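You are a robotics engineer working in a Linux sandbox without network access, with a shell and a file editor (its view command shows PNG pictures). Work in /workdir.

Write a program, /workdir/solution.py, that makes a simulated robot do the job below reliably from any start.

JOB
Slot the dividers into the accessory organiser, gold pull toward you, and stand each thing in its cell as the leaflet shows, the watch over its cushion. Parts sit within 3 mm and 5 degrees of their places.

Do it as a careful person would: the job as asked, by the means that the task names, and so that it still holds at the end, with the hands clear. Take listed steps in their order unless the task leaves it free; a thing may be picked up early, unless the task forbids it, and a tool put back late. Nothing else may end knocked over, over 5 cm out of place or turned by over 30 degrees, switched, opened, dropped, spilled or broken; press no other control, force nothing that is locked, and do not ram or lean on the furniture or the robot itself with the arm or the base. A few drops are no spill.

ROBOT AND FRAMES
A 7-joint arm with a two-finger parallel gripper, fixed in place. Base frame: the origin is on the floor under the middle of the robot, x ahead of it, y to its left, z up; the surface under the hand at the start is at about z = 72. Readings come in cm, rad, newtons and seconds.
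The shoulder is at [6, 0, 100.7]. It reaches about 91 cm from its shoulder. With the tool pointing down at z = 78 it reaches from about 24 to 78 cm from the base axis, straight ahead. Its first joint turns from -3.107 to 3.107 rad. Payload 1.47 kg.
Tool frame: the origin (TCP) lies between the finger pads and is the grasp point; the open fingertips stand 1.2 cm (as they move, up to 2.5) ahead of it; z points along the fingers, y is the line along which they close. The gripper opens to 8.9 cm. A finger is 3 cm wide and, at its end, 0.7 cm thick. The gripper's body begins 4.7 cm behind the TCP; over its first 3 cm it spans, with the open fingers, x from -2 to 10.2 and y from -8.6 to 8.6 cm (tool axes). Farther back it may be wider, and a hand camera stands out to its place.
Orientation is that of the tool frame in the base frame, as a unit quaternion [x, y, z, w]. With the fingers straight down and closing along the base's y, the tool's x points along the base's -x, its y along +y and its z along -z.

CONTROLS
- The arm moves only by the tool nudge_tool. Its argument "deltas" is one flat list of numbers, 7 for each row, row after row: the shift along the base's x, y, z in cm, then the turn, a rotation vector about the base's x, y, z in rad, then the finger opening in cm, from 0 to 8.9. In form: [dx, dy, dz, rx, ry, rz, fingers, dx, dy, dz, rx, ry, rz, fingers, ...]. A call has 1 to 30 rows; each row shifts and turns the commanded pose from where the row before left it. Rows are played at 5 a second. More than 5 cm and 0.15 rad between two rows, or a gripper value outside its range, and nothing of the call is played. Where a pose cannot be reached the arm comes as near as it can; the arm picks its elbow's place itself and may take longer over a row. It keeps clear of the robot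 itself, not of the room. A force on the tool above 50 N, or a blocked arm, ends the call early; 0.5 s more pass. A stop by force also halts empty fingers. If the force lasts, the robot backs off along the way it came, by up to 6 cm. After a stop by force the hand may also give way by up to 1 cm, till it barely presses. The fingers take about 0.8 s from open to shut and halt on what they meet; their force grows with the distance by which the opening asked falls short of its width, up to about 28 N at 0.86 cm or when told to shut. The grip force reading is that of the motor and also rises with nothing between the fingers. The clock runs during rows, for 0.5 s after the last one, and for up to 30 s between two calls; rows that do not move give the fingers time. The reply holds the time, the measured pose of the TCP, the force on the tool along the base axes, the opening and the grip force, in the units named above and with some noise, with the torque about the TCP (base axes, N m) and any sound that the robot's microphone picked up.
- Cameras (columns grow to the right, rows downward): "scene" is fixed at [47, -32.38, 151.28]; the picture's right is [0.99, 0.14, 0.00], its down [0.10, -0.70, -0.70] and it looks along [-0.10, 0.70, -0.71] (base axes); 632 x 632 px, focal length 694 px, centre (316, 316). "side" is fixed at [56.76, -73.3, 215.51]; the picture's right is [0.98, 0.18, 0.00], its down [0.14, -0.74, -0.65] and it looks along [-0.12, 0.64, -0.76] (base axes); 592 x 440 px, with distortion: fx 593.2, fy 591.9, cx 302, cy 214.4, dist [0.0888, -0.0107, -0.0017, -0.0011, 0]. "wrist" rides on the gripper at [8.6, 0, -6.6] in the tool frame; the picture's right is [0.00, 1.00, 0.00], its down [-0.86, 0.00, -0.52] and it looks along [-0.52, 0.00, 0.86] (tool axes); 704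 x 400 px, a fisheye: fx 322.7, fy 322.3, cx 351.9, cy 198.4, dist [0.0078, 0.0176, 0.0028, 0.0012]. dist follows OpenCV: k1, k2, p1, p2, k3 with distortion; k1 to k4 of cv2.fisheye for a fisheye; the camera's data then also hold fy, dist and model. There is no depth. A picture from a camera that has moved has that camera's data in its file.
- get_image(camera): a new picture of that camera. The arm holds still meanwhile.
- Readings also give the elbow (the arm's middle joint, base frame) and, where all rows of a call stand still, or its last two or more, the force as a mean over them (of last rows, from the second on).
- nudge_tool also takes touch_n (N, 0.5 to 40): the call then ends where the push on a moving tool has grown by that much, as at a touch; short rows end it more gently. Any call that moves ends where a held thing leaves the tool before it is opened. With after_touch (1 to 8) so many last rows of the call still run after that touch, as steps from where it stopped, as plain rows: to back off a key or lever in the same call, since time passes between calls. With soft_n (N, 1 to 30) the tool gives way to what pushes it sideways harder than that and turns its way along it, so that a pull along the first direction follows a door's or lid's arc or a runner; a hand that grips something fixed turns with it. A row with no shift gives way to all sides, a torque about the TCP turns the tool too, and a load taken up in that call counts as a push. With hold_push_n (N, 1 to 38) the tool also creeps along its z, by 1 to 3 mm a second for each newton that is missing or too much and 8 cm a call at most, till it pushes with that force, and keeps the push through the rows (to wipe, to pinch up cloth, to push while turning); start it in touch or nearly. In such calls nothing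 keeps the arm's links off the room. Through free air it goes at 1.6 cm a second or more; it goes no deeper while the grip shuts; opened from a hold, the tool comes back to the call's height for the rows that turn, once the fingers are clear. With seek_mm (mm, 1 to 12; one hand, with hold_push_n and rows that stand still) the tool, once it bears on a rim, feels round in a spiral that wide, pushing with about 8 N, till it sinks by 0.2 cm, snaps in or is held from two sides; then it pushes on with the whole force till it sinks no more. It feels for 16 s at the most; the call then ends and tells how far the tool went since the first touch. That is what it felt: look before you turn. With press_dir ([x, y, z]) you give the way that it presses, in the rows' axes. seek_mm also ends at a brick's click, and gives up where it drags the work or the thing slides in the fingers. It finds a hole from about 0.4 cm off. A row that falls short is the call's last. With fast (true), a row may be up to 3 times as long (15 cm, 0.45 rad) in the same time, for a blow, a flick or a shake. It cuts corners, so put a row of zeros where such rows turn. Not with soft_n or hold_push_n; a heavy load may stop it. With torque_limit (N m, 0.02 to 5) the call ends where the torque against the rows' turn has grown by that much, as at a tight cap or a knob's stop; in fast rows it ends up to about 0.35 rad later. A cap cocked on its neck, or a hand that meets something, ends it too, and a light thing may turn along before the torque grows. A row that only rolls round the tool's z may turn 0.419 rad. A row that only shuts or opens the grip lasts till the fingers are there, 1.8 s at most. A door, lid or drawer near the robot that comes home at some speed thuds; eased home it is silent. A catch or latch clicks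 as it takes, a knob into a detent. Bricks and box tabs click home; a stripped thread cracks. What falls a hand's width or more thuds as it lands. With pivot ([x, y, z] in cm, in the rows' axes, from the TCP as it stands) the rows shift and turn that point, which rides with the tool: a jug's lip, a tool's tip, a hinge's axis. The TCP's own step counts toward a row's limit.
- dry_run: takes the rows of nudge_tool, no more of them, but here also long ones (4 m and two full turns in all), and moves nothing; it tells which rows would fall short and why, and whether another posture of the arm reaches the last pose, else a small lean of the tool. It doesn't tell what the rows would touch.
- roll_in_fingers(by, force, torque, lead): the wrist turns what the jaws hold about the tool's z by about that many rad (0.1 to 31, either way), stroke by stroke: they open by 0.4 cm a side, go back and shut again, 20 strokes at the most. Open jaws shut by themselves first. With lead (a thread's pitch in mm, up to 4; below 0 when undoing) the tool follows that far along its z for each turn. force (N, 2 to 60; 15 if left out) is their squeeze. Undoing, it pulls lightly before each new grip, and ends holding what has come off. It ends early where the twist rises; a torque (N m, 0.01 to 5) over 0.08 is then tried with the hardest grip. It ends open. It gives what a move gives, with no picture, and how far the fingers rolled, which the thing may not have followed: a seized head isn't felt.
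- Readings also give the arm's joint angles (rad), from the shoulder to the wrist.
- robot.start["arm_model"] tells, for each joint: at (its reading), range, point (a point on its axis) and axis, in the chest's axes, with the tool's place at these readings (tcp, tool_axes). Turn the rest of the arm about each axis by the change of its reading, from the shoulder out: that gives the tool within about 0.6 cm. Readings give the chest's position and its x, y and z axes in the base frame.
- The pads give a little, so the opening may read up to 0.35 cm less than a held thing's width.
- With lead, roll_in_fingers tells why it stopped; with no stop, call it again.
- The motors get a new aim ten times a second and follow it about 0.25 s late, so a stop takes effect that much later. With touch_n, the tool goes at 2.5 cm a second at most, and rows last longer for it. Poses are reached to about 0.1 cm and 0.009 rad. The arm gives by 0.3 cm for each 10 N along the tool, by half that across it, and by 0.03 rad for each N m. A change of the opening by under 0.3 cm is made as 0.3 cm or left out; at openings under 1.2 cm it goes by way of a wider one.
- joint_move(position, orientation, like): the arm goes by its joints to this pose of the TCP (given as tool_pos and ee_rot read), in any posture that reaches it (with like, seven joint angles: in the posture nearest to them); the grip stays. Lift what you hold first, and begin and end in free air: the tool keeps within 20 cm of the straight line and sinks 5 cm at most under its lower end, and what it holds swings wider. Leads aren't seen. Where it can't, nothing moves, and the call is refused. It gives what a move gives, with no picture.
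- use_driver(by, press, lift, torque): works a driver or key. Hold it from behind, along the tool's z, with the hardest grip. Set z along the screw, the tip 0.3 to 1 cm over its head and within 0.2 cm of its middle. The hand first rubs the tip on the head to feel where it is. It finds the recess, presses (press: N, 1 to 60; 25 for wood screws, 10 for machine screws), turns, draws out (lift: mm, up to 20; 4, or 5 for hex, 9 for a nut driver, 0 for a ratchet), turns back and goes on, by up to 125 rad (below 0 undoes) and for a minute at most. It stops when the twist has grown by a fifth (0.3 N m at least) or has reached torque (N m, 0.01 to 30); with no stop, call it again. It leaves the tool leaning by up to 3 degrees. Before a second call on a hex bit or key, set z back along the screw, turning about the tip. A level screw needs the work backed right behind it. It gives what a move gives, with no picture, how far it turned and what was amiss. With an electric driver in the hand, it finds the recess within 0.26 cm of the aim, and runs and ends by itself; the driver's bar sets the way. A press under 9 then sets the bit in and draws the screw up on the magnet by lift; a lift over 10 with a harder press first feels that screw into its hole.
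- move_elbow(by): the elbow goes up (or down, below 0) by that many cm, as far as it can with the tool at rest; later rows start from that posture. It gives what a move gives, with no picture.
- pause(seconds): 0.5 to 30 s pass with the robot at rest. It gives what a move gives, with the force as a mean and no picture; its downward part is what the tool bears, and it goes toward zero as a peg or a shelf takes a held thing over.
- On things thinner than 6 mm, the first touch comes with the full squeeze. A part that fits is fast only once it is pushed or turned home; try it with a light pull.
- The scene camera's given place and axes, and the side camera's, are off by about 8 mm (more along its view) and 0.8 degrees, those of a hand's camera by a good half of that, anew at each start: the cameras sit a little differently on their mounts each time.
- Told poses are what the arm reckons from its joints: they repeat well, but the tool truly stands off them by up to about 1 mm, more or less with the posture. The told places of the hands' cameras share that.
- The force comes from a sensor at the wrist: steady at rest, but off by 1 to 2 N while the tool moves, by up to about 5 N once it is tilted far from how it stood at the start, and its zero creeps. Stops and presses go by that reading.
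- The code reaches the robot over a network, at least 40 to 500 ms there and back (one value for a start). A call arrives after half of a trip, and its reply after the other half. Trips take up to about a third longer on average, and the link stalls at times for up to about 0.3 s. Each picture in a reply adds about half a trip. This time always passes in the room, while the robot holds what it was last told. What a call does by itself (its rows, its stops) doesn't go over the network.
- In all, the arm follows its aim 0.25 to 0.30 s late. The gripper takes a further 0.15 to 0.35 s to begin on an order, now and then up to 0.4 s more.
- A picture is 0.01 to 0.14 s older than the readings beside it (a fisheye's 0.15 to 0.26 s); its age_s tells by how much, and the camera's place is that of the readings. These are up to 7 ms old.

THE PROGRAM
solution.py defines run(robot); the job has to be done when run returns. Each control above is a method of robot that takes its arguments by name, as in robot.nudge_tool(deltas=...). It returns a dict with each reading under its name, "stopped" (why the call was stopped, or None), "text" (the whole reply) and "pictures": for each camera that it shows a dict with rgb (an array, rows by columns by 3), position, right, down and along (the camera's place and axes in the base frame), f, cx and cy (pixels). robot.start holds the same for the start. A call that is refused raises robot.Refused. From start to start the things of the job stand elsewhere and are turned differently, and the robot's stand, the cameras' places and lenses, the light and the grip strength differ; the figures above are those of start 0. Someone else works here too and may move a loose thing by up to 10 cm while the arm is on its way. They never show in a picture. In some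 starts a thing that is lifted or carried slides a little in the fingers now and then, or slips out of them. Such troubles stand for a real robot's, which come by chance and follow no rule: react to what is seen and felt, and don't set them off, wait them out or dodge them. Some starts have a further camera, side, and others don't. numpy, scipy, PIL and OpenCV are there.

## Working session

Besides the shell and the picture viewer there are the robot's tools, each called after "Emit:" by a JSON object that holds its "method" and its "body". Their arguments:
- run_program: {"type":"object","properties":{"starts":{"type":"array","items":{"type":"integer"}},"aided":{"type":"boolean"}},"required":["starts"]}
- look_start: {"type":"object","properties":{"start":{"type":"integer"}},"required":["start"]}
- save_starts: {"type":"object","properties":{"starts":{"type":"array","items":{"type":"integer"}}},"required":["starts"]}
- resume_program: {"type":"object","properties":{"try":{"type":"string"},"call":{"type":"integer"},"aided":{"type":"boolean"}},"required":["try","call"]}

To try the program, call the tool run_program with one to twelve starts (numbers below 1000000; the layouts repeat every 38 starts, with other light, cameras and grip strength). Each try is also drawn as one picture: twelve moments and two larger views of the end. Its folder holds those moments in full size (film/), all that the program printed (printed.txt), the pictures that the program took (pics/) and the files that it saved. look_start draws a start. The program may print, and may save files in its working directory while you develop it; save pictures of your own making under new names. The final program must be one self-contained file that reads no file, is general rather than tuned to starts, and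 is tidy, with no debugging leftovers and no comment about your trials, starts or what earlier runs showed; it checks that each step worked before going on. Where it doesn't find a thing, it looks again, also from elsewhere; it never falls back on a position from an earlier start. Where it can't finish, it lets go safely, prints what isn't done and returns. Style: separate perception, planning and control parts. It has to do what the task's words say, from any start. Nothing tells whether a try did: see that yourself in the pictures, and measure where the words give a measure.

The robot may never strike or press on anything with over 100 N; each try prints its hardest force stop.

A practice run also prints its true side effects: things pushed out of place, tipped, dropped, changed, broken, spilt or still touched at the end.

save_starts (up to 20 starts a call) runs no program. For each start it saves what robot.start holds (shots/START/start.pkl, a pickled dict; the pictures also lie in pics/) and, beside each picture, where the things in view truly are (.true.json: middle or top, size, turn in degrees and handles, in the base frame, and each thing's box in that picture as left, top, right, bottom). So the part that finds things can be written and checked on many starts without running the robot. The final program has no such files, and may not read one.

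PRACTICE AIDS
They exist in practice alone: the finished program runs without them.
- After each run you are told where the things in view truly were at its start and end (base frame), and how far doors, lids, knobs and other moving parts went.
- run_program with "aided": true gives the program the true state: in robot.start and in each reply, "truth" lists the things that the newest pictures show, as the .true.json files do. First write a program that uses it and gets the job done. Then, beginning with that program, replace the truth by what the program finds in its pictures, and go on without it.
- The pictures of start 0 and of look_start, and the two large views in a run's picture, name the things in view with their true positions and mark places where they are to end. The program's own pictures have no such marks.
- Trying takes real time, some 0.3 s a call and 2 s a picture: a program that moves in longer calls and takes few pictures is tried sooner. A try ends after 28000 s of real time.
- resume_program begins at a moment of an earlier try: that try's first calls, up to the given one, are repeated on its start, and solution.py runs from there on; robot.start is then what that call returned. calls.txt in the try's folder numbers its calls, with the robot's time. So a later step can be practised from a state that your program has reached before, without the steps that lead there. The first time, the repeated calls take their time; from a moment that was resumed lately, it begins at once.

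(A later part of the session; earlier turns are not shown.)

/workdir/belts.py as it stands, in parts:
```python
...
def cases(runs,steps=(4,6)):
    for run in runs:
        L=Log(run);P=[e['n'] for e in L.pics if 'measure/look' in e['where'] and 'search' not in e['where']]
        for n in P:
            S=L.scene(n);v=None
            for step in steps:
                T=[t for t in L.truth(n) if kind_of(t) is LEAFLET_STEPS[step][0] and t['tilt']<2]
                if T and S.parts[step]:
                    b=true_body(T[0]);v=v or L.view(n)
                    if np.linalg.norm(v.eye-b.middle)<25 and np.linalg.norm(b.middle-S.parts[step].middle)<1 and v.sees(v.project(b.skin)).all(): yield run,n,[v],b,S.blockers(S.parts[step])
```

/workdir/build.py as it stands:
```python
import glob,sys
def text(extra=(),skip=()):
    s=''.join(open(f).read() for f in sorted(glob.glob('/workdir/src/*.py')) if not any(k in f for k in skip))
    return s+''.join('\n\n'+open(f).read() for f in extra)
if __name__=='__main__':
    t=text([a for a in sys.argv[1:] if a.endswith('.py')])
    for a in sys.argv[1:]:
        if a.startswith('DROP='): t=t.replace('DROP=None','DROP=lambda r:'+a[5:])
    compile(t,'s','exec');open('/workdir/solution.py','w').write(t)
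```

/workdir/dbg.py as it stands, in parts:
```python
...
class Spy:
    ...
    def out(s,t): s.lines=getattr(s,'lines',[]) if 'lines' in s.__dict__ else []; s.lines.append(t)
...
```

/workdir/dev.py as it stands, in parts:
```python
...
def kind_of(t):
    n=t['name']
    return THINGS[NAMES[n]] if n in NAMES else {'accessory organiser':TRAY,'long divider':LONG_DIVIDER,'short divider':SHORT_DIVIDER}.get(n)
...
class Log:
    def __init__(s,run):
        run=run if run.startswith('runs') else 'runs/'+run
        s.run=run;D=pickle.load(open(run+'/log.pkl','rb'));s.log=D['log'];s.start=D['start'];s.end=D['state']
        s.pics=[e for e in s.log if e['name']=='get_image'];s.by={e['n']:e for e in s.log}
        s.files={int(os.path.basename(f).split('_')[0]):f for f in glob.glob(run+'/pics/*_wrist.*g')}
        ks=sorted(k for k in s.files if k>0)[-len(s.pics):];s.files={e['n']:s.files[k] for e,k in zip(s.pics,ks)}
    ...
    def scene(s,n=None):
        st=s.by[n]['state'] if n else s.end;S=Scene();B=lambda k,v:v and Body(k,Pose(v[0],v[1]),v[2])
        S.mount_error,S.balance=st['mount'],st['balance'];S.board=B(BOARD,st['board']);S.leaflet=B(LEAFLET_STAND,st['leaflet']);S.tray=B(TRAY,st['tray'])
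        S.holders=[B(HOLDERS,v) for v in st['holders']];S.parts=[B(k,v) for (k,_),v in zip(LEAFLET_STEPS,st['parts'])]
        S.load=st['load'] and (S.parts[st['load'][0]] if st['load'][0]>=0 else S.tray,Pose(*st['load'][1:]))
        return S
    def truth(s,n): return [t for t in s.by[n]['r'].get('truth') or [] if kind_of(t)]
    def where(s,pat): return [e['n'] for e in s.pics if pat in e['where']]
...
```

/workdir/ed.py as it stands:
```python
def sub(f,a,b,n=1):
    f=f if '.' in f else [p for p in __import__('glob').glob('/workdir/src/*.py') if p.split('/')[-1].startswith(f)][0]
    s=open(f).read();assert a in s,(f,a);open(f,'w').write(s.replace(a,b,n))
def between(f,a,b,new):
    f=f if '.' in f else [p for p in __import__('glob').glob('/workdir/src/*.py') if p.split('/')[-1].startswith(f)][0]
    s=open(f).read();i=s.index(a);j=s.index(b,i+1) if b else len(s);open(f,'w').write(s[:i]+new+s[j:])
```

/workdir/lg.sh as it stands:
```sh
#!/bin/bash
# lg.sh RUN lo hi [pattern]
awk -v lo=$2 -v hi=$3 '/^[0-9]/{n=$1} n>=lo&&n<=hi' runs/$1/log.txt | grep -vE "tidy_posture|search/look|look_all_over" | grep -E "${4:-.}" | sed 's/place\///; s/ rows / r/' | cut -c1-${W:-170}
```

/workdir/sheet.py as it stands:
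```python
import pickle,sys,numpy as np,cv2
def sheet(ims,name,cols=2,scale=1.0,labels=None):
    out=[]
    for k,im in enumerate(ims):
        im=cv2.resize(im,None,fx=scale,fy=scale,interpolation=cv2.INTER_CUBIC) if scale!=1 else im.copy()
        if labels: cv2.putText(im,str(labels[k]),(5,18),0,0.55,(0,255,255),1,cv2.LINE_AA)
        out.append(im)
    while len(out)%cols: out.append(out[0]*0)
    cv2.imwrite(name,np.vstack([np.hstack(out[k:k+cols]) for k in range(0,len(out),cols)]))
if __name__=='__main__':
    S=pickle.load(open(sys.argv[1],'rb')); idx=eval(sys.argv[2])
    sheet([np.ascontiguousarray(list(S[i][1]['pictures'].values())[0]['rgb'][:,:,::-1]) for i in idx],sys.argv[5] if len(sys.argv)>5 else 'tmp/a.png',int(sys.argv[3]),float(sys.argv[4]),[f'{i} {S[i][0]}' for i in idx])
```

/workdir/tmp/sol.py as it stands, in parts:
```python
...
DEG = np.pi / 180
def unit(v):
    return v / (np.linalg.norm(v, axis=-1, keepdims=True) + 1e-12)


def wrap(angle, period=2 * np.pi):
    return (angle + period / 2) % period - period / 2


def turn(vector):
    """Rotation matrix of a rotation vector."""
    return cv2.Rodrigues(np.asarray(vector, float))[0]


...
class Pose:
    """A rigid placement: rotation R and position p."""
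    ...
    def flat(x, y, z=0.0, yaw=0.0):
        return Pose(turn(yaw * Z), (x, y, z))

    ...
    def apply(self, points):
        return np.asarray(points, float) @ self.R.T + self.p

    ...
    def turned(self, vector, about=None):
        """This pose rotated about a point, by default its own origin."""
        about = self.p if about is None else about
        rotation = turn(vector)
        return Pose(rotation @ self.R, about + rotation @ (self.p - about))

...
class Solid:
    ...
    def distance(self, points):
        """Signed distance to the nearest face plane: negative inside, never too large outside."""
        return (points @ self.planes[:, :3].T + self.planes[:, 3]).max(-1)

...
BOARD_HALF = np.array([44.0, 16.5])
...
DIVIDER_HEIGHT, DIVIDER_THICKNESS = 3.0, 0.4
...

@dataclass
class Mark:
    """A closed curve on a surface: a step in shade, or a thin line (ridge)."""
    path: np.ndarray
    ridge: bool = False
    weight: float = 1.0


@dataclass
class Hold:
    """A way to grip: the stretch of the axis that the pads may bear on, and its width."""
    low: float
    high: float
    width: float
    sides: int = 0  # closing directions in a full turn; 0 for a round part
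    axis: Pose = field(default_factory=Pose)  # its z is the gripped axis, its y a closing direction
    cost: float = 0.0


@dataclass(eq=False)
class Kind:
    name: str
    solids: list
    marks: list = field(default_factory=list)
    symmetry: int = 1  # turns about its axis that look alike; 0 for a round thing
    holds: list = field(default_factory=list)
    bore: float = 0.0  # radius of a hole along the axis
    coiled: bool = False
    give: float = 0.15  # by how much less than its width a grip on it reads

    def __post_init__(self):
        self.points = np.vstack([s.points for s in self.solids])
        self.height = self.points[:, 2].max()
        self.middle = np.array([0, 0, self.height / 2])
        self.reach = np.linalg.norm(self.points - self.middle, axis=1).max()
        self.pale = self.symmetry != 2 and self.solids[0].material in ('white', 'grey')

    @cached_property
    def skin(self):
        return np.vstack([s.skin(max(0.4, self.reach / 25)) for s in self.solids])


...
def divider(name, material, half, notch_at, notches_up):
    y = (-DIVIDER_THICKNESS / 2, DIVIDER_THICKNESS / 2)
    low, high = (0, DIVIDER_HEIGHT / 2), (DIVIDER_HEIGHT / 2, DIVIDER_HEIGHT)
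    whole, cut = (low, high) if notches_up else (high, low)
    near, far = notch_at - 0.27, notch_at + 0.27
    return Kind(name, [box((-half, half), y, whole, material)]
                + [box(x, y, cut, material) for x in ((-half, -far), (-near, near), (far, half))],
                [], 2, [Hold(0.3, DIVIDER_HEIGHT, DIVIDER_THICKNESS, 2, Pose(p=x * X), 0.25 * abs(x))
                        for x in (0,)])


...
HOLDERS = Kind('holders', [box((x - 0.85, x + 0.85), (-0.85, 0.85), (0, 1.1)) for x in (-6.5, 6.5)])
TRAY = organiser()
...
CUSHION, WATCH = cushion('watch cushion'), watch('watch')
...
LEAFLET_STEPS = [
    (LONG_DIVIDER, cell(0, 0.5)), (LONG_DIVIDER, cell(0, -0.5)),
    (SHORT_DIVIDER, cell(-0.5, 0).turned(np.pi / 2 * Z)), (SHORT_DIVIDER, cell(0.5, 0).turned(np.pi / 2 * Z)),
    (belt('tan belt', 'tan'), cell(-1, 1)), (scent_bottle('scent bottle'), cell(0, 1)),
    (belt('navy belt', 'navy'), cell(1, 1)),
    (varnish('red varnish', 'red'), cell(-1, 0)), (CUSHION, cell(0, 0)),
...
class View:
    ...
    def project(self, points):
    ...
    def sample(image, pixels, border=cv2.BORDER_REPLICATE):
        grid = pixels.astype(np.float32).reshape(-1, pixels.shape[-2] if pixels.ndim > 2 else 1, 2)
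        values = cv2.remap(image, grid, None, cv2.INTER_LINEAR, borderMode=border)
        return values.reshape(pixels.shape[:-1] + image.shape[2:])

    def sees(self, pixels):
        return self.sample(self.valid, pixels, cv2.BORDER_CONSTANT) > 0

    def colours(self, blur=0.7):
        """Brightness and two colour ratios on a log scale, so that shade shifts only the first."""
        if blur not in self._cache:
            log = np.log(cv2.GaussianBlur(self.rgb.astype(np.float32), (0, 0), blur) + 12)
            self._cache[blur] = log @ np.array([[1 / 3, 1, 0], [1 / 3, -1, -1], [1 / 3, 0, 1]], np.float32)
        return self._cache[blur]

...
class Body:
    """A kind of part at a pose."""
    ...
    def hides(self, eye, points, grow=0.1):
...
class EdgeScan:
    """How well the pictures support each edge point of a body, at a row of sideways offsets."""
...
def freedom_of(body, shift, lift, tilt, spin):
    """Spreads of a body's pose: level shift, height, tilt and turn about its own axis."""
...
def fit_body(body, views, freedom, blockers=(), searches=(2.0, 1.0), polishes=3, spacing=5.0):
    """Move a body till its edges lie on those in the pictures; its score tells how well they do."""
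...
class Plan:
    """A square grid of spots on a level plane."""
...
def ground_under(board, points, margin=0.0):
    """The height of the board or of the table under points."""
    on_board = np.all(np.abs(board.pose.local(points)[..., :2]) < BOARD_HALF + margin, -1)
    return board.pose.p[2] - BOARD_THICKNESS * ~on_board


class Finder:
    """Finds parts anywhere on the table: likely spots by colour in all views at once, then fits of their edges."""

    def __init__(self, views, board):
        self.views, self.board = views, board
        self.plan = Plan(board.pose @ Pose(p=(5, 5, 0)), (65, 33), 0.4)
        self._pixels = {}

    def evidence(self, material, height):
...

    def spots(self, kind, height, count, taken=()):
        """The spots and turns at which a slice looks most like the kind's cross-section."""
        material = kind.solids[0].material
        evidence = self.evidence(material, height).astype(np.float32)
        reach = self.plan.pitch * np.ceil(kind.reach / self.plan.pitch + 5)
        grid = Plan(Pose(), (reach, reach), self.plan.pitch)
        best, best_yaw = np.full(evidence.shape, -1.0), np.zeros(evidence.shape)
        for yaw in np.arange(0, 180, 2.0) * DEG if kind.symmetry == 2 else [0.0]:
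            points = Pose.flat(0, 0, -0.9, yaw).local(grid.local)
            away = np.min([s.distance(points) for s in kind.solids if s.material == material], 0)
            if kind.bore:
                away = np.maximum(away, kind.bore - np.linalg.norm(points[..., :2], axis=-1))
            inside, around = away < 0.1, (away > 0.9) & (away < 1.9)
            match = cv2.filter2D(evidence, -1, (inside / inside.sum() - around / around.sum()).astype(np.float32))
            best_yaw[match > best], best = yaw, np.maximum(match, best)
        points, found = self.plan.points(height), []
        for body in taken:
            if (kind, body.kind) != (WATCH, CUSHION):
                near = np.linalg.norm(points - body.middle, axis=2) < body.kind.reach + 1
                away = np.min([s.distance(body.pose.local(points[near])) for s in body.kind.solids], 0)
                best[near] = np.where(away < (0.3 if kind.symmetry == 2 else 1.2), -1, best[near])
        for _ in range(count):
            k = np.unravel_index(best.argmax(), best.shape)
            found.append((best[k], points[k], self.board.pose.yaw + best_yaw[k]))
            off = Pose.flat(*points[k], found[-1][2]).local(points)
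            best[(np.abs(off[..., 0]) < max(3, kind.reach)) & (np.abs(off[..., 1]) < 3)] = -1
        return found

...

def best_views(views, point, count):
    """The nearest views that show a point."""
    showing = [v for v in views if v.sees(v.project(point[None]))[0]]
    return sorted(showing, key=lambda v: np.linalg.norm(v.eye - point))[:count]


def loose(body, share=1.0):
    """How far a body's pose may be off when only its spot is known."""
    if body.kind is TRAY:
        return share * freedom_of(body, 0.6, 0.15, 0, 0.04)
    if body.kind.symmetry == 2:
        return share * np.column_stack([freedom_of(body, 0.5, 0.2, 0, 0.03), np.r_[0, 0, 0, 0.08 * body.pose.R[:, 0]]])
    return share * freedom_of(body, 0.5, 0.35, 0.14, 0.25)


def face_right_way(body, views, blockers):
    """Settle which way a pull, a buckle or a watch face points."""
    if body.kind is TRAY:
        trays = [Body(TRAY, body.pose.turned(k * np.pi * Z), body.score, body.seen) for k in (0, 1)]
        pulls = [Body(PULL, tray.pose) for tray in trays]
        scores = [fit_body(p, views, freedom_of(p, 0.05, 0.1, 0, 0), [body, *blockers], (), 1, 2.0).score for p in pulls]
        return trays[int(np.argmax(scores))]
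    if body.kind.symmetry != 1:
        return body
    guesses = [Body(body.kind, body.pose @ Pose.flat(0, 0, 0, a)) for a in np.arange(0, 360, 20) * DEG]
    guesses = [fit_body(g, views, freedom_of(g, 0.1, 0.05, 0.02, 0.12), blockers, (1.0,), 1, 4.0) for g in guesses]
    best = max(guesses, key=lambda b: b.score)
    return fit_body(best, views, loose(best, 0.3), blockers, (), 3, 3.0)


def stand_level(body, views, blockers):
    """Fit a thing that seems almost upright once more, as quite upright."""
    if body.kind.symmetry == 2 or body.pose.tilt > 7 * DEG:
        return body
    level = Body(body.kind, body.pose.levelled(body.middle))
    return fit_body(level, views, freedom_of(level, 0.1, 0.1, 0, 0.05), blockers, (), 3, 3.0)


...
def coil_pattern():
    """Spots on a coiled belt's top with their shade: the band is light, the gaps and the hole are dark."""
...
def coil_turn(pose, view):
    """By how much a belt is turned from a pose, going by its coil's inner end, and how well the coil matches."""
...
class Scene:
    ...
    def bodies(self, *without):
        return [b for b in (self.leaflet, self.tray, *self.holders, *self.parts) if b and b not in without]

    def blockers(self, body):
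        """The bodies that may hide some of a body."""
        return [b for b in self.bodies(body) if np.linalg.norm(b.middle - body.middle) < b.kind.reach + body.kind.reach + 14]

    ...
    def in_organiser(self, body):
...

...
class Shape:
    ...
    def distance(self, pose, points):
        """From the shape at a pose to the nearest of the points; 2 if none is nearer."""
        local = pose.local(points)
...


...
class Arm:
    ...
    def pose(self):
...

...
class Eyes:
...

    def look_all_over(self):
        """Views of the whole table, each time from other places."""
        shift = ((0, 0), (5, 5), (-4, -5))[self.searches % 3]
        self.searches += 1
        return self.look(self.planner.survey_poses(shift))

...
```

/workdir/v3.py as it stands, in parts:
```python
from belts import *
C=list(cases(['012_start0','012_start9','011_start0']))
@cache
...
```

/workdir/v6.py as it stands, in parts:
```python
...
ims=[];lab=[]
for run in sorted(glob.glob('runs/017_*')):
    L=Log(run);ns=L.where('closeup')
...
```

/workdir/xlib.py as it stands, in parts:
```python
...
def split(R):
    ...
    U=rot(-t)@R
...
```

```bash
cd /workdir; python3 - <<'E'
from ed import *
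between('e_','    def spots(self','def best_views','''    def spots(self, kind, height, lying, count, taken=()):
        """The spots and turns at which a slice looks most like the kind's cross-section."""
        material = kind.solids[0].material
        evidence = self.evidence(material, height).astype(np.float32)
        best, best_yaw = np.full(evidence.shape, -1.0), np.zeros(evidence.shape)
        for yaw, stencil in stencils(kind, lying, self.plan.pitch):
            match = cv2.filter2D(evidence, -1, stencil)
            best_yaw[match > best], best = yaw, np.maximum(match, best)
        points, found = self.plan.points(height), []
        for body in taken:
            if (kind, body.kind) != (WATCH, CUSHION) and (body.kind is not HOLDERS or not kind.plate):
                near = np.linalg.norm(points - body.middle, axis=2) < body.kind.reach + 1
                away = np.min([s.distance(body.pose.local(points[near])) for s in body.kind.solids], 0)
                margin = (0.6 * (body.kind is kind) if kind.plate else 1.2)
                best[near] = np.where(away < margin, -1, best[near])
        for _ in range(count):
            k = np.unravel_index(best.argmax(), best.shape)
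            found.append(Spot(best[k], Pose.flat(*points[k], self.board.pose.yaw + best_yaw[k]), lying))
            off = found[-1].pose.local(points)
            best[(np.abs(off[..., 0]) < max(3, kind.reach)) & (np.abs(off[..., 1]) < 3)] = -1
        return found

    def resting_poses(self, kind, spot, level):
        """The ways in which a part may stand, lean or lie at a spot, on something at a level."""
        upright = Pose(spot.pose.R, (*spot.pose.p[:2], level))
        if kind.plate and self.tray:
            rolls = (55, 90, 125) if spot.lying else (0, 30, -30)
            turns = [spot.pose.R @ turn(pitch * DEG * Y) @ turn(roll * DEG * X) for pitch in (0, 7, -7, 14, -14) for roll in rolls]
            return [Pose(R, spot.pose.p + shift * spot.pose.R[:, 0] - R @ kind.middle) for R in turns for shift in (0, -2, 2)]
        if kind.symmetry == 2:
            return [upright]
        poses = [upright.turned(a * DEG * Z) for a in ((0, 30, 60) if kind.symmetry == 4 else (0,))]
        local = self.board.pose.local(upright.p)[:2]
        overhang = np.abs(local) - BOARD_HALF
        for k in np.flatnonzero(np.abs(overhang) < 3):
            lean = 16 * DEG * np.cross(Z, self.board.pose.R[:, k] * np.sign(local[k]))
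            middle = np.array([*upright.p[:2], self.board.pose.p[2] - 0.45])
            poses += [Pose(p.R, middle).turned(lean) for p in poses if p.tilt < 0.01]
        main = kind.solids[0]
        for a in np.arange(0, 360, 30) * DEG:
            R = turn(a * Z) @ turn(np.pi / 2 * Y)
            poses.append(Pose(R, upright.p + main.points[:, 1].max() * Z - R @ main.centre))
        return poses

    def fit_at(self, kind, spot, level, blockers):
        views = best_views(self.views, spot.pose.p, 6)
        guesses = [Body(kind, pose) for pose in self.resting_poses(kind, spot, level)]
        guesses = sorted((fit_body(g, views, loose(g), blockers, (2.0,), 1, 8.0) for g in guesses), key=credit)
        return max((fit_body(g, self.views, loose(g), blockers, (1.5, 1.0)) for g in guesses[-3:]), key=credit)

    def find(self, kind, blockers):
        """The best fitting body of a kind; its score tells whether it is really there."""
        if kind.plate and self.tray:
            slices = list(itertools.product((0.4, 1.3, 2.2, 3.1, 4.0, 4.9), (False, True)))
        else:
            slices = [(height, False) for height in ((2.2,) if kind.symmetry == 2 else (0.6, 4.0) if self.tray else (0.6,))]
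        spots = sorted((s for slice_ in slices for s in self.spots(kind, *slice_, 8, blockers)), key=lambda s: -s.strength)
        best = Body(kind, self.board.pose, -1.0)
        for spot in spots[:8]:
            if best.score > (SURE_FIT if spot.strength > 0.6 * spots[0].strength else FAIR_FIT):
                break
            raised = spot.pose.p[2] > self.board.pose.p[2] + 3
            level = spot.pose.p[2] - 0.6 if raised else ground_under(self.board, spot.pose.p)
            fit = self.fit_at(kind, spot, level, blockers)
            best = max(best, fit, key=credit) if fit.seen > 0.8 else best
        return stand_level(face_right_way(best, self.views, blockers), self.views, blockers)


SURE_FIT, FAIR_FIT, POOR_FIT = 0.75, 0.55, 0.42


def credit(body):
    """A fit's score, with the odds that most things stand upright."""
    return body.score - 0.08 * (body.pose.tilt > 35 * DEG)


''')
sub('e_','''class Finder:''','''@dataclass
class Spot:
    """Where a part may be, going by colour alone."""
    strength: float
    pose: Pose
    lying: bool = False


@cache
def stencils(kind, lying, pitch):
    """For each turn about the vertical, weights that are positive on a kind's cross-section and negative around it."""
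    reach = pitch * np.ceil(kind.reach / pitch + 5)
    grid, found = Plan(Pose(), (reach, reach), pitch), []
    cut = Pose(turn(np.pi / 2 * X), kind.middle[2] * Y) if lying else Pose(p=-0.9 * Z)
    for yaw in np.arange(0, 180, 2.0) * DEG if kind.symmetry == 2 else [0.0]:
        points = (Pose.flat(0, 0, 0, yaw) @ cut).local(grid.local)
        away = np.min([s.distance(points) for s in kind.solids if s.material == kind.solids[0].material], 0)
        if kind.bore:
            away = np.maximum(away, kind.bore - np.linalg.norm(points[..., :2], axis=-1))
        inside, around = away < 0.1, (away > 0.9) & (away < 1.9)
        found.append((yaw, (inside / inside.sum() - around / around.sum()).astype(np.float32)))
    return found


class Finder:''')
sub('e_','''    def __init__(self, views, board):
        self.views, self.board = views, board''','''    def __init__(self, views, board, tray=None):
        """Once the organiser is known, parts may also have fallen into it or onto each other."""
        self.views, self.board, self.tray = views, board, tray''')
sub('e_','''    if body.kind.symmetry == 2:
        return share * np.column_stack([freedom_of(body, 0.5, 0.2, 0, 0.03), np.r_[0, 0, 0, 0.08 * body.pose.R[:, 0]]])''','''    if body.kind.plate:
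        along = body.pose.R[:, 0]
        turns = [np.r_[0, 0, 0, axis] for axis in (0.15 * along, 0.03 * np.cross(Z, along), 0.03 * Z)]
        return share * np.column_stack([freedom_of(body, 0.5, 0.3, 0, 0), *turns])''')
sub('e_','''    if body.kind.symmetry != 1:
        return body''','''    if body.kind.plate:
        other = Body(body.kind, body.pose.turned(np.pi * body.pose.R[:, 0], body.middle), body.score, body.seen)
        if notch_contrast(other, views, blockers) < 1.3 * notch_contrast(body, views, blockers):
            return body
        return fit_body(other, views, loose(other, 0.3), blockers, (), 3, 3.0)
    if body.kind.symmetry != 1:
        return body''')
sub('e_','''def face_right_way''','''def notch_contrast(body, views, blockers):
    """How much the places of a divider's notches stand out from its face."""
    contrasts = [0.05]
    for view, notch in itertools.product(views, body.kind.notches):
        sight = unit(body.pose.local(view.eye) - notch)
        spots = notch + np.sign(sight[1]) * DIVIDER_THICKNESS / 2 * Y + np.array([-0.3, 0, 0.3])[:, None, None] * Z
        points = body.pose.apply(spots + np.linspace(-0.9, 0.9, 13)[:, None] * X)
        pixels = view.project(points)
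        clear = view.sees(pixels).all() and not any(b.hides(view.eye, points[1] + 0.35 * unit(view.eye - points[1])).any() for b in blockers)
        if clear and abs(sight[1]) > 0.25:
            shade = view.sample(view.colours(), pixels).mean(0) * EdgeScan.CONTRAST
            contrasts.append(np.sqrt(((shade[4:9] - shade[0]) * (shade[4:9] - shade[-1])).sum(1).max(initial=0)))
    return np.mean(contrasts)


def face_right_way''')
sub('e_','''    if body.kind.symmetry == 2 or body.pose.tilt > 7 * DEG:
        return body''','''    if body.kind is TRAY or body.pose.tilt > 7 * DEG or (body.kind.plate and abs(body.pose.R[2, 0]) > 1.2 * DEG):
        return body''')
sub('b_','''    give: float = 0.15  # by how much less than its width a grip on it reads
''','''    give: float = 0.15  # by how much less than its width a grip on it reads
    notches: list = field(default_factory=list)  # a divider's: their middles
''')
sub('b_','''        self.pale = self.symmetry != 2 and''','''        self.plate = bool(self.notches)
        self.pale = not self.plate and''')
sub('b_','''                        for x in (0,)])''','''                        for x in (0,)], notches=[np.array([x, 0, np.mean(cut)]) for x in (-notch_at, notch_at)])''')
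E
cat > t15.py <<'E'
"""finding dropped dividers"""
from dev import *
def sets():
    for run in sorted(glob.glob('runs/017_*')):
        L=Log(run);ns=np.array(L.where('closeup'));sv=np.array([n for n in L.where('look_all_over') if 'survey' not in L.by[n]['where'] and 'search' not in L.by[n]['where']])
        for g in np.split(ns,np.flatnonzero(np.diff(ns)>12)+1):
            yield run[9:],L,sv[sv<g[0]][-12:].tolist(),g.tolist()
def derr(b,T):
    c=[t for t in T if kind_of(t) is b.kind];t=min(c,key=lambda t:np.linalg.norm(b.middle-t['centre']))
    x=b.pose.R[:,0]
    return t,np.linalg.norm(b.middle-t['centre']),b.pose.tilt/DEG-t['tilt'],wrap(np.arctan2(x[1],x[0])-t['yaw']*DEG,np.pi)/DEG
if __name__=='__main__':
  for name,L,sv,cl in sets():
    if len(sys.argv)>1 and name[5:] not in sys.argv[1:]: continue
    S=L.scene(sv[1]);V=[L.view(n) for n in sv];T=[t for n in sv for t in L.truth(n)];C=[L.view(n) for n in cl[-4:]]
    F=Finder(V,S.board,S.tray);out=[]
    for k in range(4):
        if S.parts[k] is None:
            t0=time.time();b=S.parts[k]=F.find(LEAFLET_STEPS[k][0],S.bodies());t,d,ti,ya=derr(b,T);bl=S.blockers(b)
            o=Body(b.kind,b.pose.turned(np.pi*b.pose.R[:,0],b.middle))
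            out.append(f'[{k} tilt {t["tilt"]} s {b.score:.2f} d {d:.1f} {ti:.0f} {ya:.0f} n {notch_contrast(b,V,bl):.2f}/{notch_contrast(o,V,bl):.2f} {time.time()-t0:.0f}s]'+('!!' if d>0.5 or abs(ti)>10 else ''))
    print(name,cl[0],*out,flush=True)
E
(python3 t15.py 0 12 13 > tmp/o1 2>&1 &  python3 t15.py 2 3 9 > tmp/o2 2>&1; wait); cat tmp/o1 tmp/o2
```

```text
start0 174 [2 tilt 5 s 1.14 d 0.1 0 0 n 0.21/0.02 15s]
start0 243 [2 tilt 5 s 1.11 d 0.1 0 1 n 0.34/0.03 11s] [3 tilt 5 s 1.13 d 0.1 0 0 n 0.36/0.03 9s]
start12 103 [0 tilt 12 s 1.08 d 0.3 0 0 n 0.18/0.01 12s]
start12 172 [0 tilt 90 s 1.11 d 0.3 -3 0 n 0.70/0.01 10s] [1 tilt 90 s 1.16 d 0.9 49 -0 n 0.05/0.05 9s]!!
start12 233 [0 tilt 90 s 1.11 d 0.2 -3 0 n 0.59/0.01 13s] [1 tilt 90 s 1.11 d 0.3 -2 0 n 0.59/0.01 12s] [2 tilt 90 s 1.09 d 0.2 -1 -0 n 0.50/0.02 12s]
start12 302 [0 tilt 90 s 1.10 d 0.3 -2 0 n 0.61/0.01 15s] [1 tilt 90 s 1.10 d 0.3 -3 0 n 0.60/0.01 12s] [2 tilt 125 s 0.95 d 0.3 -2 -0 n 0.33/0.02 13s] [3 tilt 125 s 0.96 d 0.3 -2 -0 n 0.33/0.01 11s]
start13 117 [0 tilt 0 s 1.04 d 0.2 0 -0 n 0.21/0.03 14s]
start13 186 [0 tilt 0 s 1.01 d 0.2 0 -0 n 0.20/0.03 14s] [1 tilt 97 s 1.12 d 0.2 -2 -0 n 0.77/0.01 13s]
start13 247 [0 tilt 0 s 1.03 d 0.2 0 -0 n 0.17/0.05 12s] [1 tilt 97 s 1.01 d 32.6 -36 -12 n 0.05/0.05 12s]!! [2 tilt 0 s 1.07 d 0.1 0 0 n 0.36/0.06 11s]
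start13 302 [0 tilt 0 s 0.94 d 0.2 0 -0 n 0.08/0.03 14s] [1 tilt 97 s 1.02 d 33.1 -37 -12 n 0.05/0.05 15s]!! [2 tilt 0 s 1.13 d 0.2 0 0 n 0.27/0.05 17s] [3 tilt 10 s 0.92 d 0.1 -0 0 n 0.50/0.03 15s]
start2 89 [0 tilt 10 s 1.06 d 0.2 -0 -0 n 0.26/0.04 16s]
start2 152 [0 tilt 86 s 1.12 d 0.2 3 0 n 0.79/0.01 12s] [1 tilt 86 s 1.13 d 0.2 3 0 n 0.79/0.01 9s]
start2 221 [0 tilt 86 s 1.13 d 0.2 3 0 n 0.72/0.01 12s] [1 tilt 86 s 1.12 d 0.2 3 0 n 0.72/0.01 13s] [2 tilt 109 s 1.13 d 0.2 3 -0 n 0.61/0.01 11s]
start2 278 [0 tilt 90 s 1.00 d 16.7 -47 -16 n 0.05/0.05 23s]!! [1 tilt 90 s 0.97 d 0.2 3 0 n 0.35/0.01 34s] [2 tilt 109 s 1.13 d 0.2 2 -0 n 0.48/0.01 12s] [3 tilt 100 s 1.03 d 0.1 3 -0 n 0.50/0.01 12s]
start3 166 [0 tilt 0 s 1.08 d 0.2 0 -0 n 0.25/0.02 14s]
start3 225 [0 tilt 0 s 1.09 d 0.2 0 -0 n 0.19/0.04 14s] [1 tilt 90 s 1.14 d 0.2 -3 -0 n 0.47/0.01 13s]
start3 286 [0 tilt 0 s 1.04 d 0.2 0 -0 n 0.18/0.02 12s] [1 tilt 0 s 0.98 d 17.7 48 3 n 0.05/0.05 17s]!! [2 tilt 3 s 1.05 d 0.1 -3 -0 n 0.29/0.02 12s]
start3 351 [0 tilt 90 s 0.98 d 0.3 1 -1 n 0.43/0.01 15s] [1 tilt 90 s 0.97 d 0.3 0 -0 n 0.43/0.01 24s] [2 tilt 78 s 0.97 d 0.2 2 0 n 0.24/0.02 14s] [3 tilt 83 s 0.91 d 0.2 3 -0 n 0.43/0.01 11s]
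start9 119 [0 tilt 90 s 0.84 d 20.6 52 1 n 0.05/0.05 26s]!!
start9 186 [0 tilt 13 s 1.11 d 0.1 -0 -0 n 0.16/0.02 11s] [1 tilt 90 s 1.02 d 28.8 17 1 n 0.05/0.01 24s]!!
start9 255 [0 tilt 13 s 1.11 d 0.1 0 -0 n 0.24/0.02 14s] [1 tilt 90 s 0.80 d 22.0 -49 1 n 0.05/0.05 17s]!! [2 tilt 0 s 1.10 d 0.2 0 0 n 0.18/0.01 9s]
start9 314 [0 tilt 13 s 1.12 d 0.1 0 -0 n 0.17/0.03 12s] [1 tilt 91 s 0.76 d 20.8 50 3 n 0.05/0.02 19s]!! [2 tilt 0 s 0.91 d 0.2 0 0 n 0.17/0.03 9s] [3 tilt 101 s 1.06 d 0.1 -4 0 n 0.56/0.02 9s]
```

```bash
cd /workdir; cat > t16.py <<'E'
from t15 import *
for name,L,sv,cl in sets():
    S=L.scene(sv[1]);C=[L.view(n) for n in cl[-4:]];T=L.truth(cl[-1])+L.truth(cl[-2])
    tgt=np.mean([v.eye for v in C],0)
    t=min((t for t in T if 'divider' in t['name']),key=lambda t:np.linalg.norm((t['centre']-tgt)[:2]));k=kind_of(t)
    F=Finder(C,S.board,S.tray);bl=[b for b in S.bodies() if np.linalg.norm(b.middle-t['centre'])>1 or b.kind is HOLDERS]
    b=face_right_way(F.fit_at(k,Spot(1,Pose.flat(*t['centre'],t['yaw']*DEG),t['tilt']>45),0,bl),C,bl)
    out=''
    for views in (C,C[:2]):
        f=fit_body(b,views,loose(b,0.7),bl,(2.5,1.2),3,4.0);e=f.middle-t['centre']
        out+=f' | s {f.score:.2f} along {e@f.pose.R[:,0]:.2f} up {e@f.pose.R[:,2]:.2f} z {e[2]:.2f} tilt {f.pose.tilt/DEG-t["tilt"]:.1f} n {notch_contrast(f,views,bl):.2f}'
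    print(name,cl[0],k.name[:5],t['tilt'],out,flush=True)
E
python3 t16.py
```

```text
start0 174 short 5  | s 1.16 along -0.02 up 0.10 z 0.10 tilt 0.1 n 0.70 | s 1.17 along -0.04 up 0.10 z 0.10 tilt 0.1 n 0.60
start0 243 short 71  | s 1.07 along 0.03 up -0.04 z 0.07 tilt 0.7 n 0.91 | s 1.07 along 0.04 up -0.03 z 0.07 tilt 0.8 n 0.81
start12 103 long  12  | s 1.17 along 0.23 up 0.05 z 0.10 tilt 0.3 n 0.46 | s 1.17 along 0.25 up 0.05 z 0.11 tilt 0.3 n 0.55
start12 172 long  90  | s 1.16 along 0.15 up 0.03 z 0.14 tilt -3.3 n 1.36 | s 1.17 along 0.15 up 0.02 z 0.12 tilt -3.1 n 1.23
start12 233 long  90  | s 1.18 along 0.13 up -0.04 z 0.06 tilt 1.1 n 1.14 | s 1.18 along 0.13 up -0.04 z 0.05 tilt 1.2 n 1.04
start12 302 short 125  | s 1.01 along 0.14 up -0.07 z 0.17 tilt -1.1 n 1.00 | s 1.02 along 0.11 up -0.07 z 0.17 tilt -1.3 n 0.91
start13 117 long  0  | s 1.12 along -0.11 up 0.04 z 0.04 tilt 0.1 n 0.49 | s 1.12 along -0.10 up 0.02 z 0.02 tilt 0.1 n 0.52
start13 186 long  97  | s 1.16 along -0.12 up -0.11 z 0.10 tilt -1.1 n 1.37 | s 1.17 along -0.12 up -0.11 z 0.09 tilt -1.2 n 1.37
start13 247 short 0  | s 1.17 along -0.06 up 0.05 z 0.06 tilt 0.4 n 0.64 | s 1.17 along -0.06 up 0.04 z 0.04 tilt 0.2 n 0.60
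start13 302 short 10  | s 0.88 along -0.04 up 0.04 z 0.04 tilt -0.3 n 0.63 | s 0.87 along -0.03 up 0.04 z 0.03 tilt -0.3 n 0.53
start2 89 long  10  | s 1.07 along -0.08 up 0.06 z 0.04 tilt -0.4 n 0.33 | s 1.07 along -0.07 up 0.05 z 0.04 tilt -0.4 n 0.29
start2 152 long  87  | s 1.18 along -0.04 up -0.08 z -0.02 tilt 2.1 n 1.26 | s 1.18 along -0.06 up -0.08 z -0.04 tilt 1.9 n 1.07
start2 221 short 109  | s 1.18 along 0.07 up 0.01 z 0.06 tilt -0.4 n 1.53 | s 1.17 along 0.07 up 0.01 z 0.06 tilt -0.3 n 1.47
start2 278 short 100  | s 1.06 along 0.09 up 0.00 z 0.04 tilt 1.0 n 0.71 | s 1.06 along 0.10 up -0.01 z 0.03 tilt 0.8 n 0.64
start3 166 long  0  | s 1.14 along -0.01 up 0.04 z 0.04 tilt 0.3 n 0.46 | s 1.14 along -0.01 up 0.06 z 0.06 tilt 0.4 n 0.47
start3 225 long  90  | s 1.14 along -0.02 up 0.10 z 0.10 tilt -4.7 n 1.17 | s 1.14 along -0.04 up 0.09 z 0.10 tilt -4.5 n 1.07
start3 286 short 3  | s 1.11 along -0.10 up 0.02 z 0.01 tilt 0.4 n 0.62 | s 1.11 along -0.08 up 0.01 z 0.01 tilt 0.4 n 0.57
start3 351 short 83  | s 0.94 along 0.01 up -0.15 z -0.01 tilt 0.7 n 0.91 | s 0.94 along 0.03 up -0.12 z -0.02 tilt 1.4 n 0.84
start9 119 long  90  | s 1.14 along -0.03 up -0.06 z 0.18 tilt -1.9 n 1.17 | s 1.14 along -0.03 up -0.05 z 0.17 tilt -2.9 n 1.00
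start9 186 long  13  | s 1.14 along -0.04 up 0.06 z 0.05 tilt -0.0 n 0.31 | s 1.15 along -0.04 up 0.06 z 0.05 tilt -0.0 n 0.33
start9 255 short 0  | s 1.06 along -0.08 up 0.12 z 0.12 tilt 0.2 n 0.59 | s 1.02 along -0.08 up 0.10 z 0.10 tilt 0.2 n 0.56
start9 314 short 101  | s 1.09 along 0.05 up 0.08 z 0.11 tilt -1.1 n 1.03 | s 1.08 along 0.04 up 0.09 z 0.12 tilt -1.2 n 1.01
```

```bash
cd /workdir; cat > t17.py <<'E'
"""upright against flipped fits in close views"""
from dev import *
import collections
R=collections.defaultdict(list)
for run in ['012_start0','012_start9','014_start45','014_start57','014_start61','015_start100','015_start101','015_start102']:
    L=Log(run);ns=[n for n in L.where('measure/look') if 'tray' not in L.by[n]['where']];allp=[e['n'] for e in L.pics]
    for a,b in zip(ns,ns[1:]):
        if b-a>4 or allp.index(b)+1>=len(allp): continue
        S=L.scene(allp[allp.index(b)+1]);V=[L.view(a),L.view(b)]
        if not S.tray: continue
        c=[p for p in S.parts[4:] if p]
        p=min(c,key=lambda p:sum(np.linalg.norm(v.project(p.middle)-v.centre) for v in V))
        if max(np.linalg.norm(v.eye-p.middle) for v in V)>27 or 'varn' in p.kind.name or 'scent' in p.kind.name or 'cush' in p.kind.name: continue
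        bl=S.blockers(p);ax=p.pose.R[:,1] if p.kind is WATCH else p.pose.R[:,0]
        f=[fit_body(q,V,loose(q,0.4),bl,(1.2,),3,4.0) for q in (p,Body(p.kind,p.pose.turned(np.pi*ax,p.middle)))]
        s=f'{f[0].score-f[1].score:+.2f}'+('L' if p.pose.tilt>0.7 else 'i' if S.in_organiser(p) else '')
        if p.kind.coiled and p.pose.tilt<0.5:
            m=Pose(p.pose.R@np.diag([1,-1,1.]),p.pose.p)
            def ct(pose,v):
                spots,shade=coil_pattern();import sol
                class P:
                    def __matmul__(s,o): return pose@o
                return coil_turn(pose,v)[1]
            s+=f'({np.mean([ct(p.pose,v) for v in V]):.2f}/{np.mean([ct(m,v) for v in V]):.2f})'
        R[p.kind.name].append(s)
for k,v in R.items(): print(k,' '.join(v))
E
python3 t17.py; W=170 ./lg.sh 015_start102 640 1180 "#.*(teal|cushion|watch|in_place (8|12|13))" | head -50
```

```text
tan belt +0.25i(0.94/0.80) +0.36i(0.94/0.80) +0.25i(0.94/0.80) +0.26(0.97/0.83) +0.41i(0.97/0.83) +0.31(0.94/0.81) +0.34i(0.95/0.81) +0.43i(0.96/0.82) +0.37i(0.96/0.83) +0.30i(0.98/0.86) +0.18(0.88/0.73) +0.29i(0.91/0.75) +0.28i(0.94/0.82) +0.33i(0.97/0.86) +0.35i(0.98/0.86)
navy belt +0.20(0.92/0.77) +0.27i(0.93/0.80) +0.33(0.98/0.85) +0.22(0.95/0.81) +0.26(0.96/0.82) +0.23i(0.96/0.83) +0.13(0.85/0.81) +0.20i(0.97/0.86) +0.23i(0.97/0.86) +0.15i(0.91/0.75) +0.09i(0.87/0.73) +0.30(0.97/0.84) +0.20i(0.97/0.86) +0.34i(0.82/0.78)
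balm pot +0.34 +0.38 +0.27i +0.24i +0.28 +0.23i +0.30 +0.16i +0.20 +0.21i +0.41 +0.35 +0.29L +0.26i +0.21i +0.31 +0.18i
watch -0.02 -0.00 -0.03 +0.01 +0.04 -0.03 -0.06 +0.00 +0.06 +0.08 -0.02 +0.03 +0.04 +0.04 +0.04 +0.04 +0.05 +0.04 +0.05 +0.01 +0.02 +0.02 +0.02 +0.03 +0.01 +0.02 +0.02 +0.02 -0.06 -0.05 -0.05 +0.02
purple ring case +0.13 +0.08i +0.18 +0.21 +0.15 +0.21 +0.11i +0.19i +0.23 +0.14 +0.12i +0.13 +0.08 +0.13i +0.21i +0.10 +0.12 +0.07i +0.08i +0.13L +0.16i
teal ring case +0.16 -0.04i +0.20 +0.19 +0.02i +0.20L +0.29L +0.18 +0.07i +0.13i +0.09i +0.01 +0.10 +0.05i +0.11i +0.14i +0.08 +0.11 +0.02i +0.09 +0.12 -0.05i +0.14 -0.01i -0.09i -0.12i +0.14 +0.08i +0.06i +0.08i +0.06i +0.05i +0.09i +0.10i +0.09i +0.08i +0.07i
    # refit watch cushion True score 0.90 mid [41.48, -37.14, 76.07] yaw -89.9 tilt 0.0 (0.1s)
    # transfer watch cushion final True cost 0.2 grasp [0.0, 0.0, 6.04] [lee 1.10 open 6.00 lean 0 p [41.48, -37.14, 79.11]] [lee 0.79 open 6.00 lean 0 p [46.07, 7.56, 80
    # refit watch cushion True score 0.96 mid [46.25, 7.77, 77.43] yaw -44.1 tilt 0.0 (0.1s)
    # in_place 8 False off [-0.22, 0.17, 0.13] angle 0.0 (0.0s)
    # transfer watch cushion final True cost 0.2 grasp [0.0, 0.0, 6.04] [lee 0.92 open 6.00 lean 0 p [46.25, 7.77, 80.47]] [lee 0.79 open 6.00 lean 0 p [46.08, 7.55, 80.3
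    # refit watch cushion True score 0.94 mid [46.11, 7.74, 77.41] yaw -44.5 tilt 0.0 (0.1s)
    # in_place 8 False off [-0.2, 0.05, 0.11] angle 0.0 (0.0s)
    # transfer watch cushion final True cost 0.2 grasp [0.0, 0.0, 6.04] [lee 0.90 open 6.00 lean 0 p [46.11, 7.74, 80.45]] [lee 0.79 open 6.00 lean 0 p [46.07, 7.54, 80.3
    # refit watch cushion True score 0.88 mid [46.02, 7.7, 77.4] yaw -44.4 tilt 0.0 (0.1s)
    # in_place 8 True off [-0.16, -0.06, 0.11] angle 0.0 (0.0s)
    # refit teal ring case True score 1.07 mid [30.29, -44.71, 74.41] yaw -68.1 tilt 0.0 (0.1s)
    # transfer teal ring case final True cost 1.4 grasp [0.0, 0.0, 5.0] [lee 1.10 open 6.20 lean 0 p [30.29, -44.71, 77.11]] [lee 0.22 open 4.70 lean 0 p [39.96, 0.43, 79
    # refit teal ring case True score 0.88 mid [40.08, 0.67, 76.77] yaw 1.1 tilt 0.0 (0.1s)
    # in_place 12 True off [-0.17, 0.1, 0.14] angle 0.4 (0.0s)
    # refit watch True score 1.08 mid [33.38, -20.8, 73.94] yaw 155.3 tilt 0.0 (0.3s)
    # transfer watch final True cost 0.5 grasp [0.0, 0.0, 2.58] [lee 1.10 open 7.10 lean 0 p [33.38, -20.8, 75.62]] [lee 0.83 open 7.10 lean 0 p [46.1, 7.57, 80.11]] (1.3
    # INJECT watch row 16 of 21
    # lose watch (0.0s)
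    # refit watch True score 0.90 mid [46.22, 7.85, 78.53] yaw -84.7 tilt 0.0 (0.5s)
    # in_place 13 False off [-0.3, 0.14, 0.14] angle 4.6 (0.0s)
    # transfer watch final True cost 0.5 grasp [0.0, 0.0, 2.58] [lee 0.89 open 7.10 lean 0 p [46.22, 7.85, 80.21]] [lee 0.80 open 7.10 lean 0 p [46.08, 7.55, 80.08]] (0.6
    # refit watch True score 0.92 mid [46.1, 7.77, 78.51] yaw -88.8 tilt 0.0 (0.5s)
    # in_place 13 False off [-0.21, 0.04, 0.13] angle 0.5 (0.0s)
    # transfer watch final True cost 0.5 grasp [0.0, 0.0, 2.58] [lee 0.91 open 7.10 lean 0 p [46.1, 7.77, 80.19]] [lee 0.79 open 7.10 lean 0 p [46.06, 7.56, 80.07]] (0.6s
    # refit watch True score 0.95 mid [46.09, 7.76, 78.56] yaw -87.7 tilt 0.0 (0.5s)
    # in_place 13 True off [-0.22, 0.01, 0.16] angle 1.6 (0.0s)
    # refit watch cushion True score 0.91 mid [46.11, 7.95, 77.38] yaw -44.4 tilt 0.0 (0.1s)
    # refit teal ring case True score 0.89 mid [40.1, 0.62, 76.63] yaw 1.9 tilt 0.0 (0.1s)
    # refit watch True score 1.01 mid [46.09, 7.75, 78.53] yaw -87.3 tilt 0.0 (0.1s)
    # refit watch cushion True score 0.84 mid [46.09, 7.9, 77.4] yaw -44.4 tilt 0.0 (0.1s)
    # in_place 8 False off [-0.38, 0.03, 0.11] angle 0.0 (0.0s)
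```

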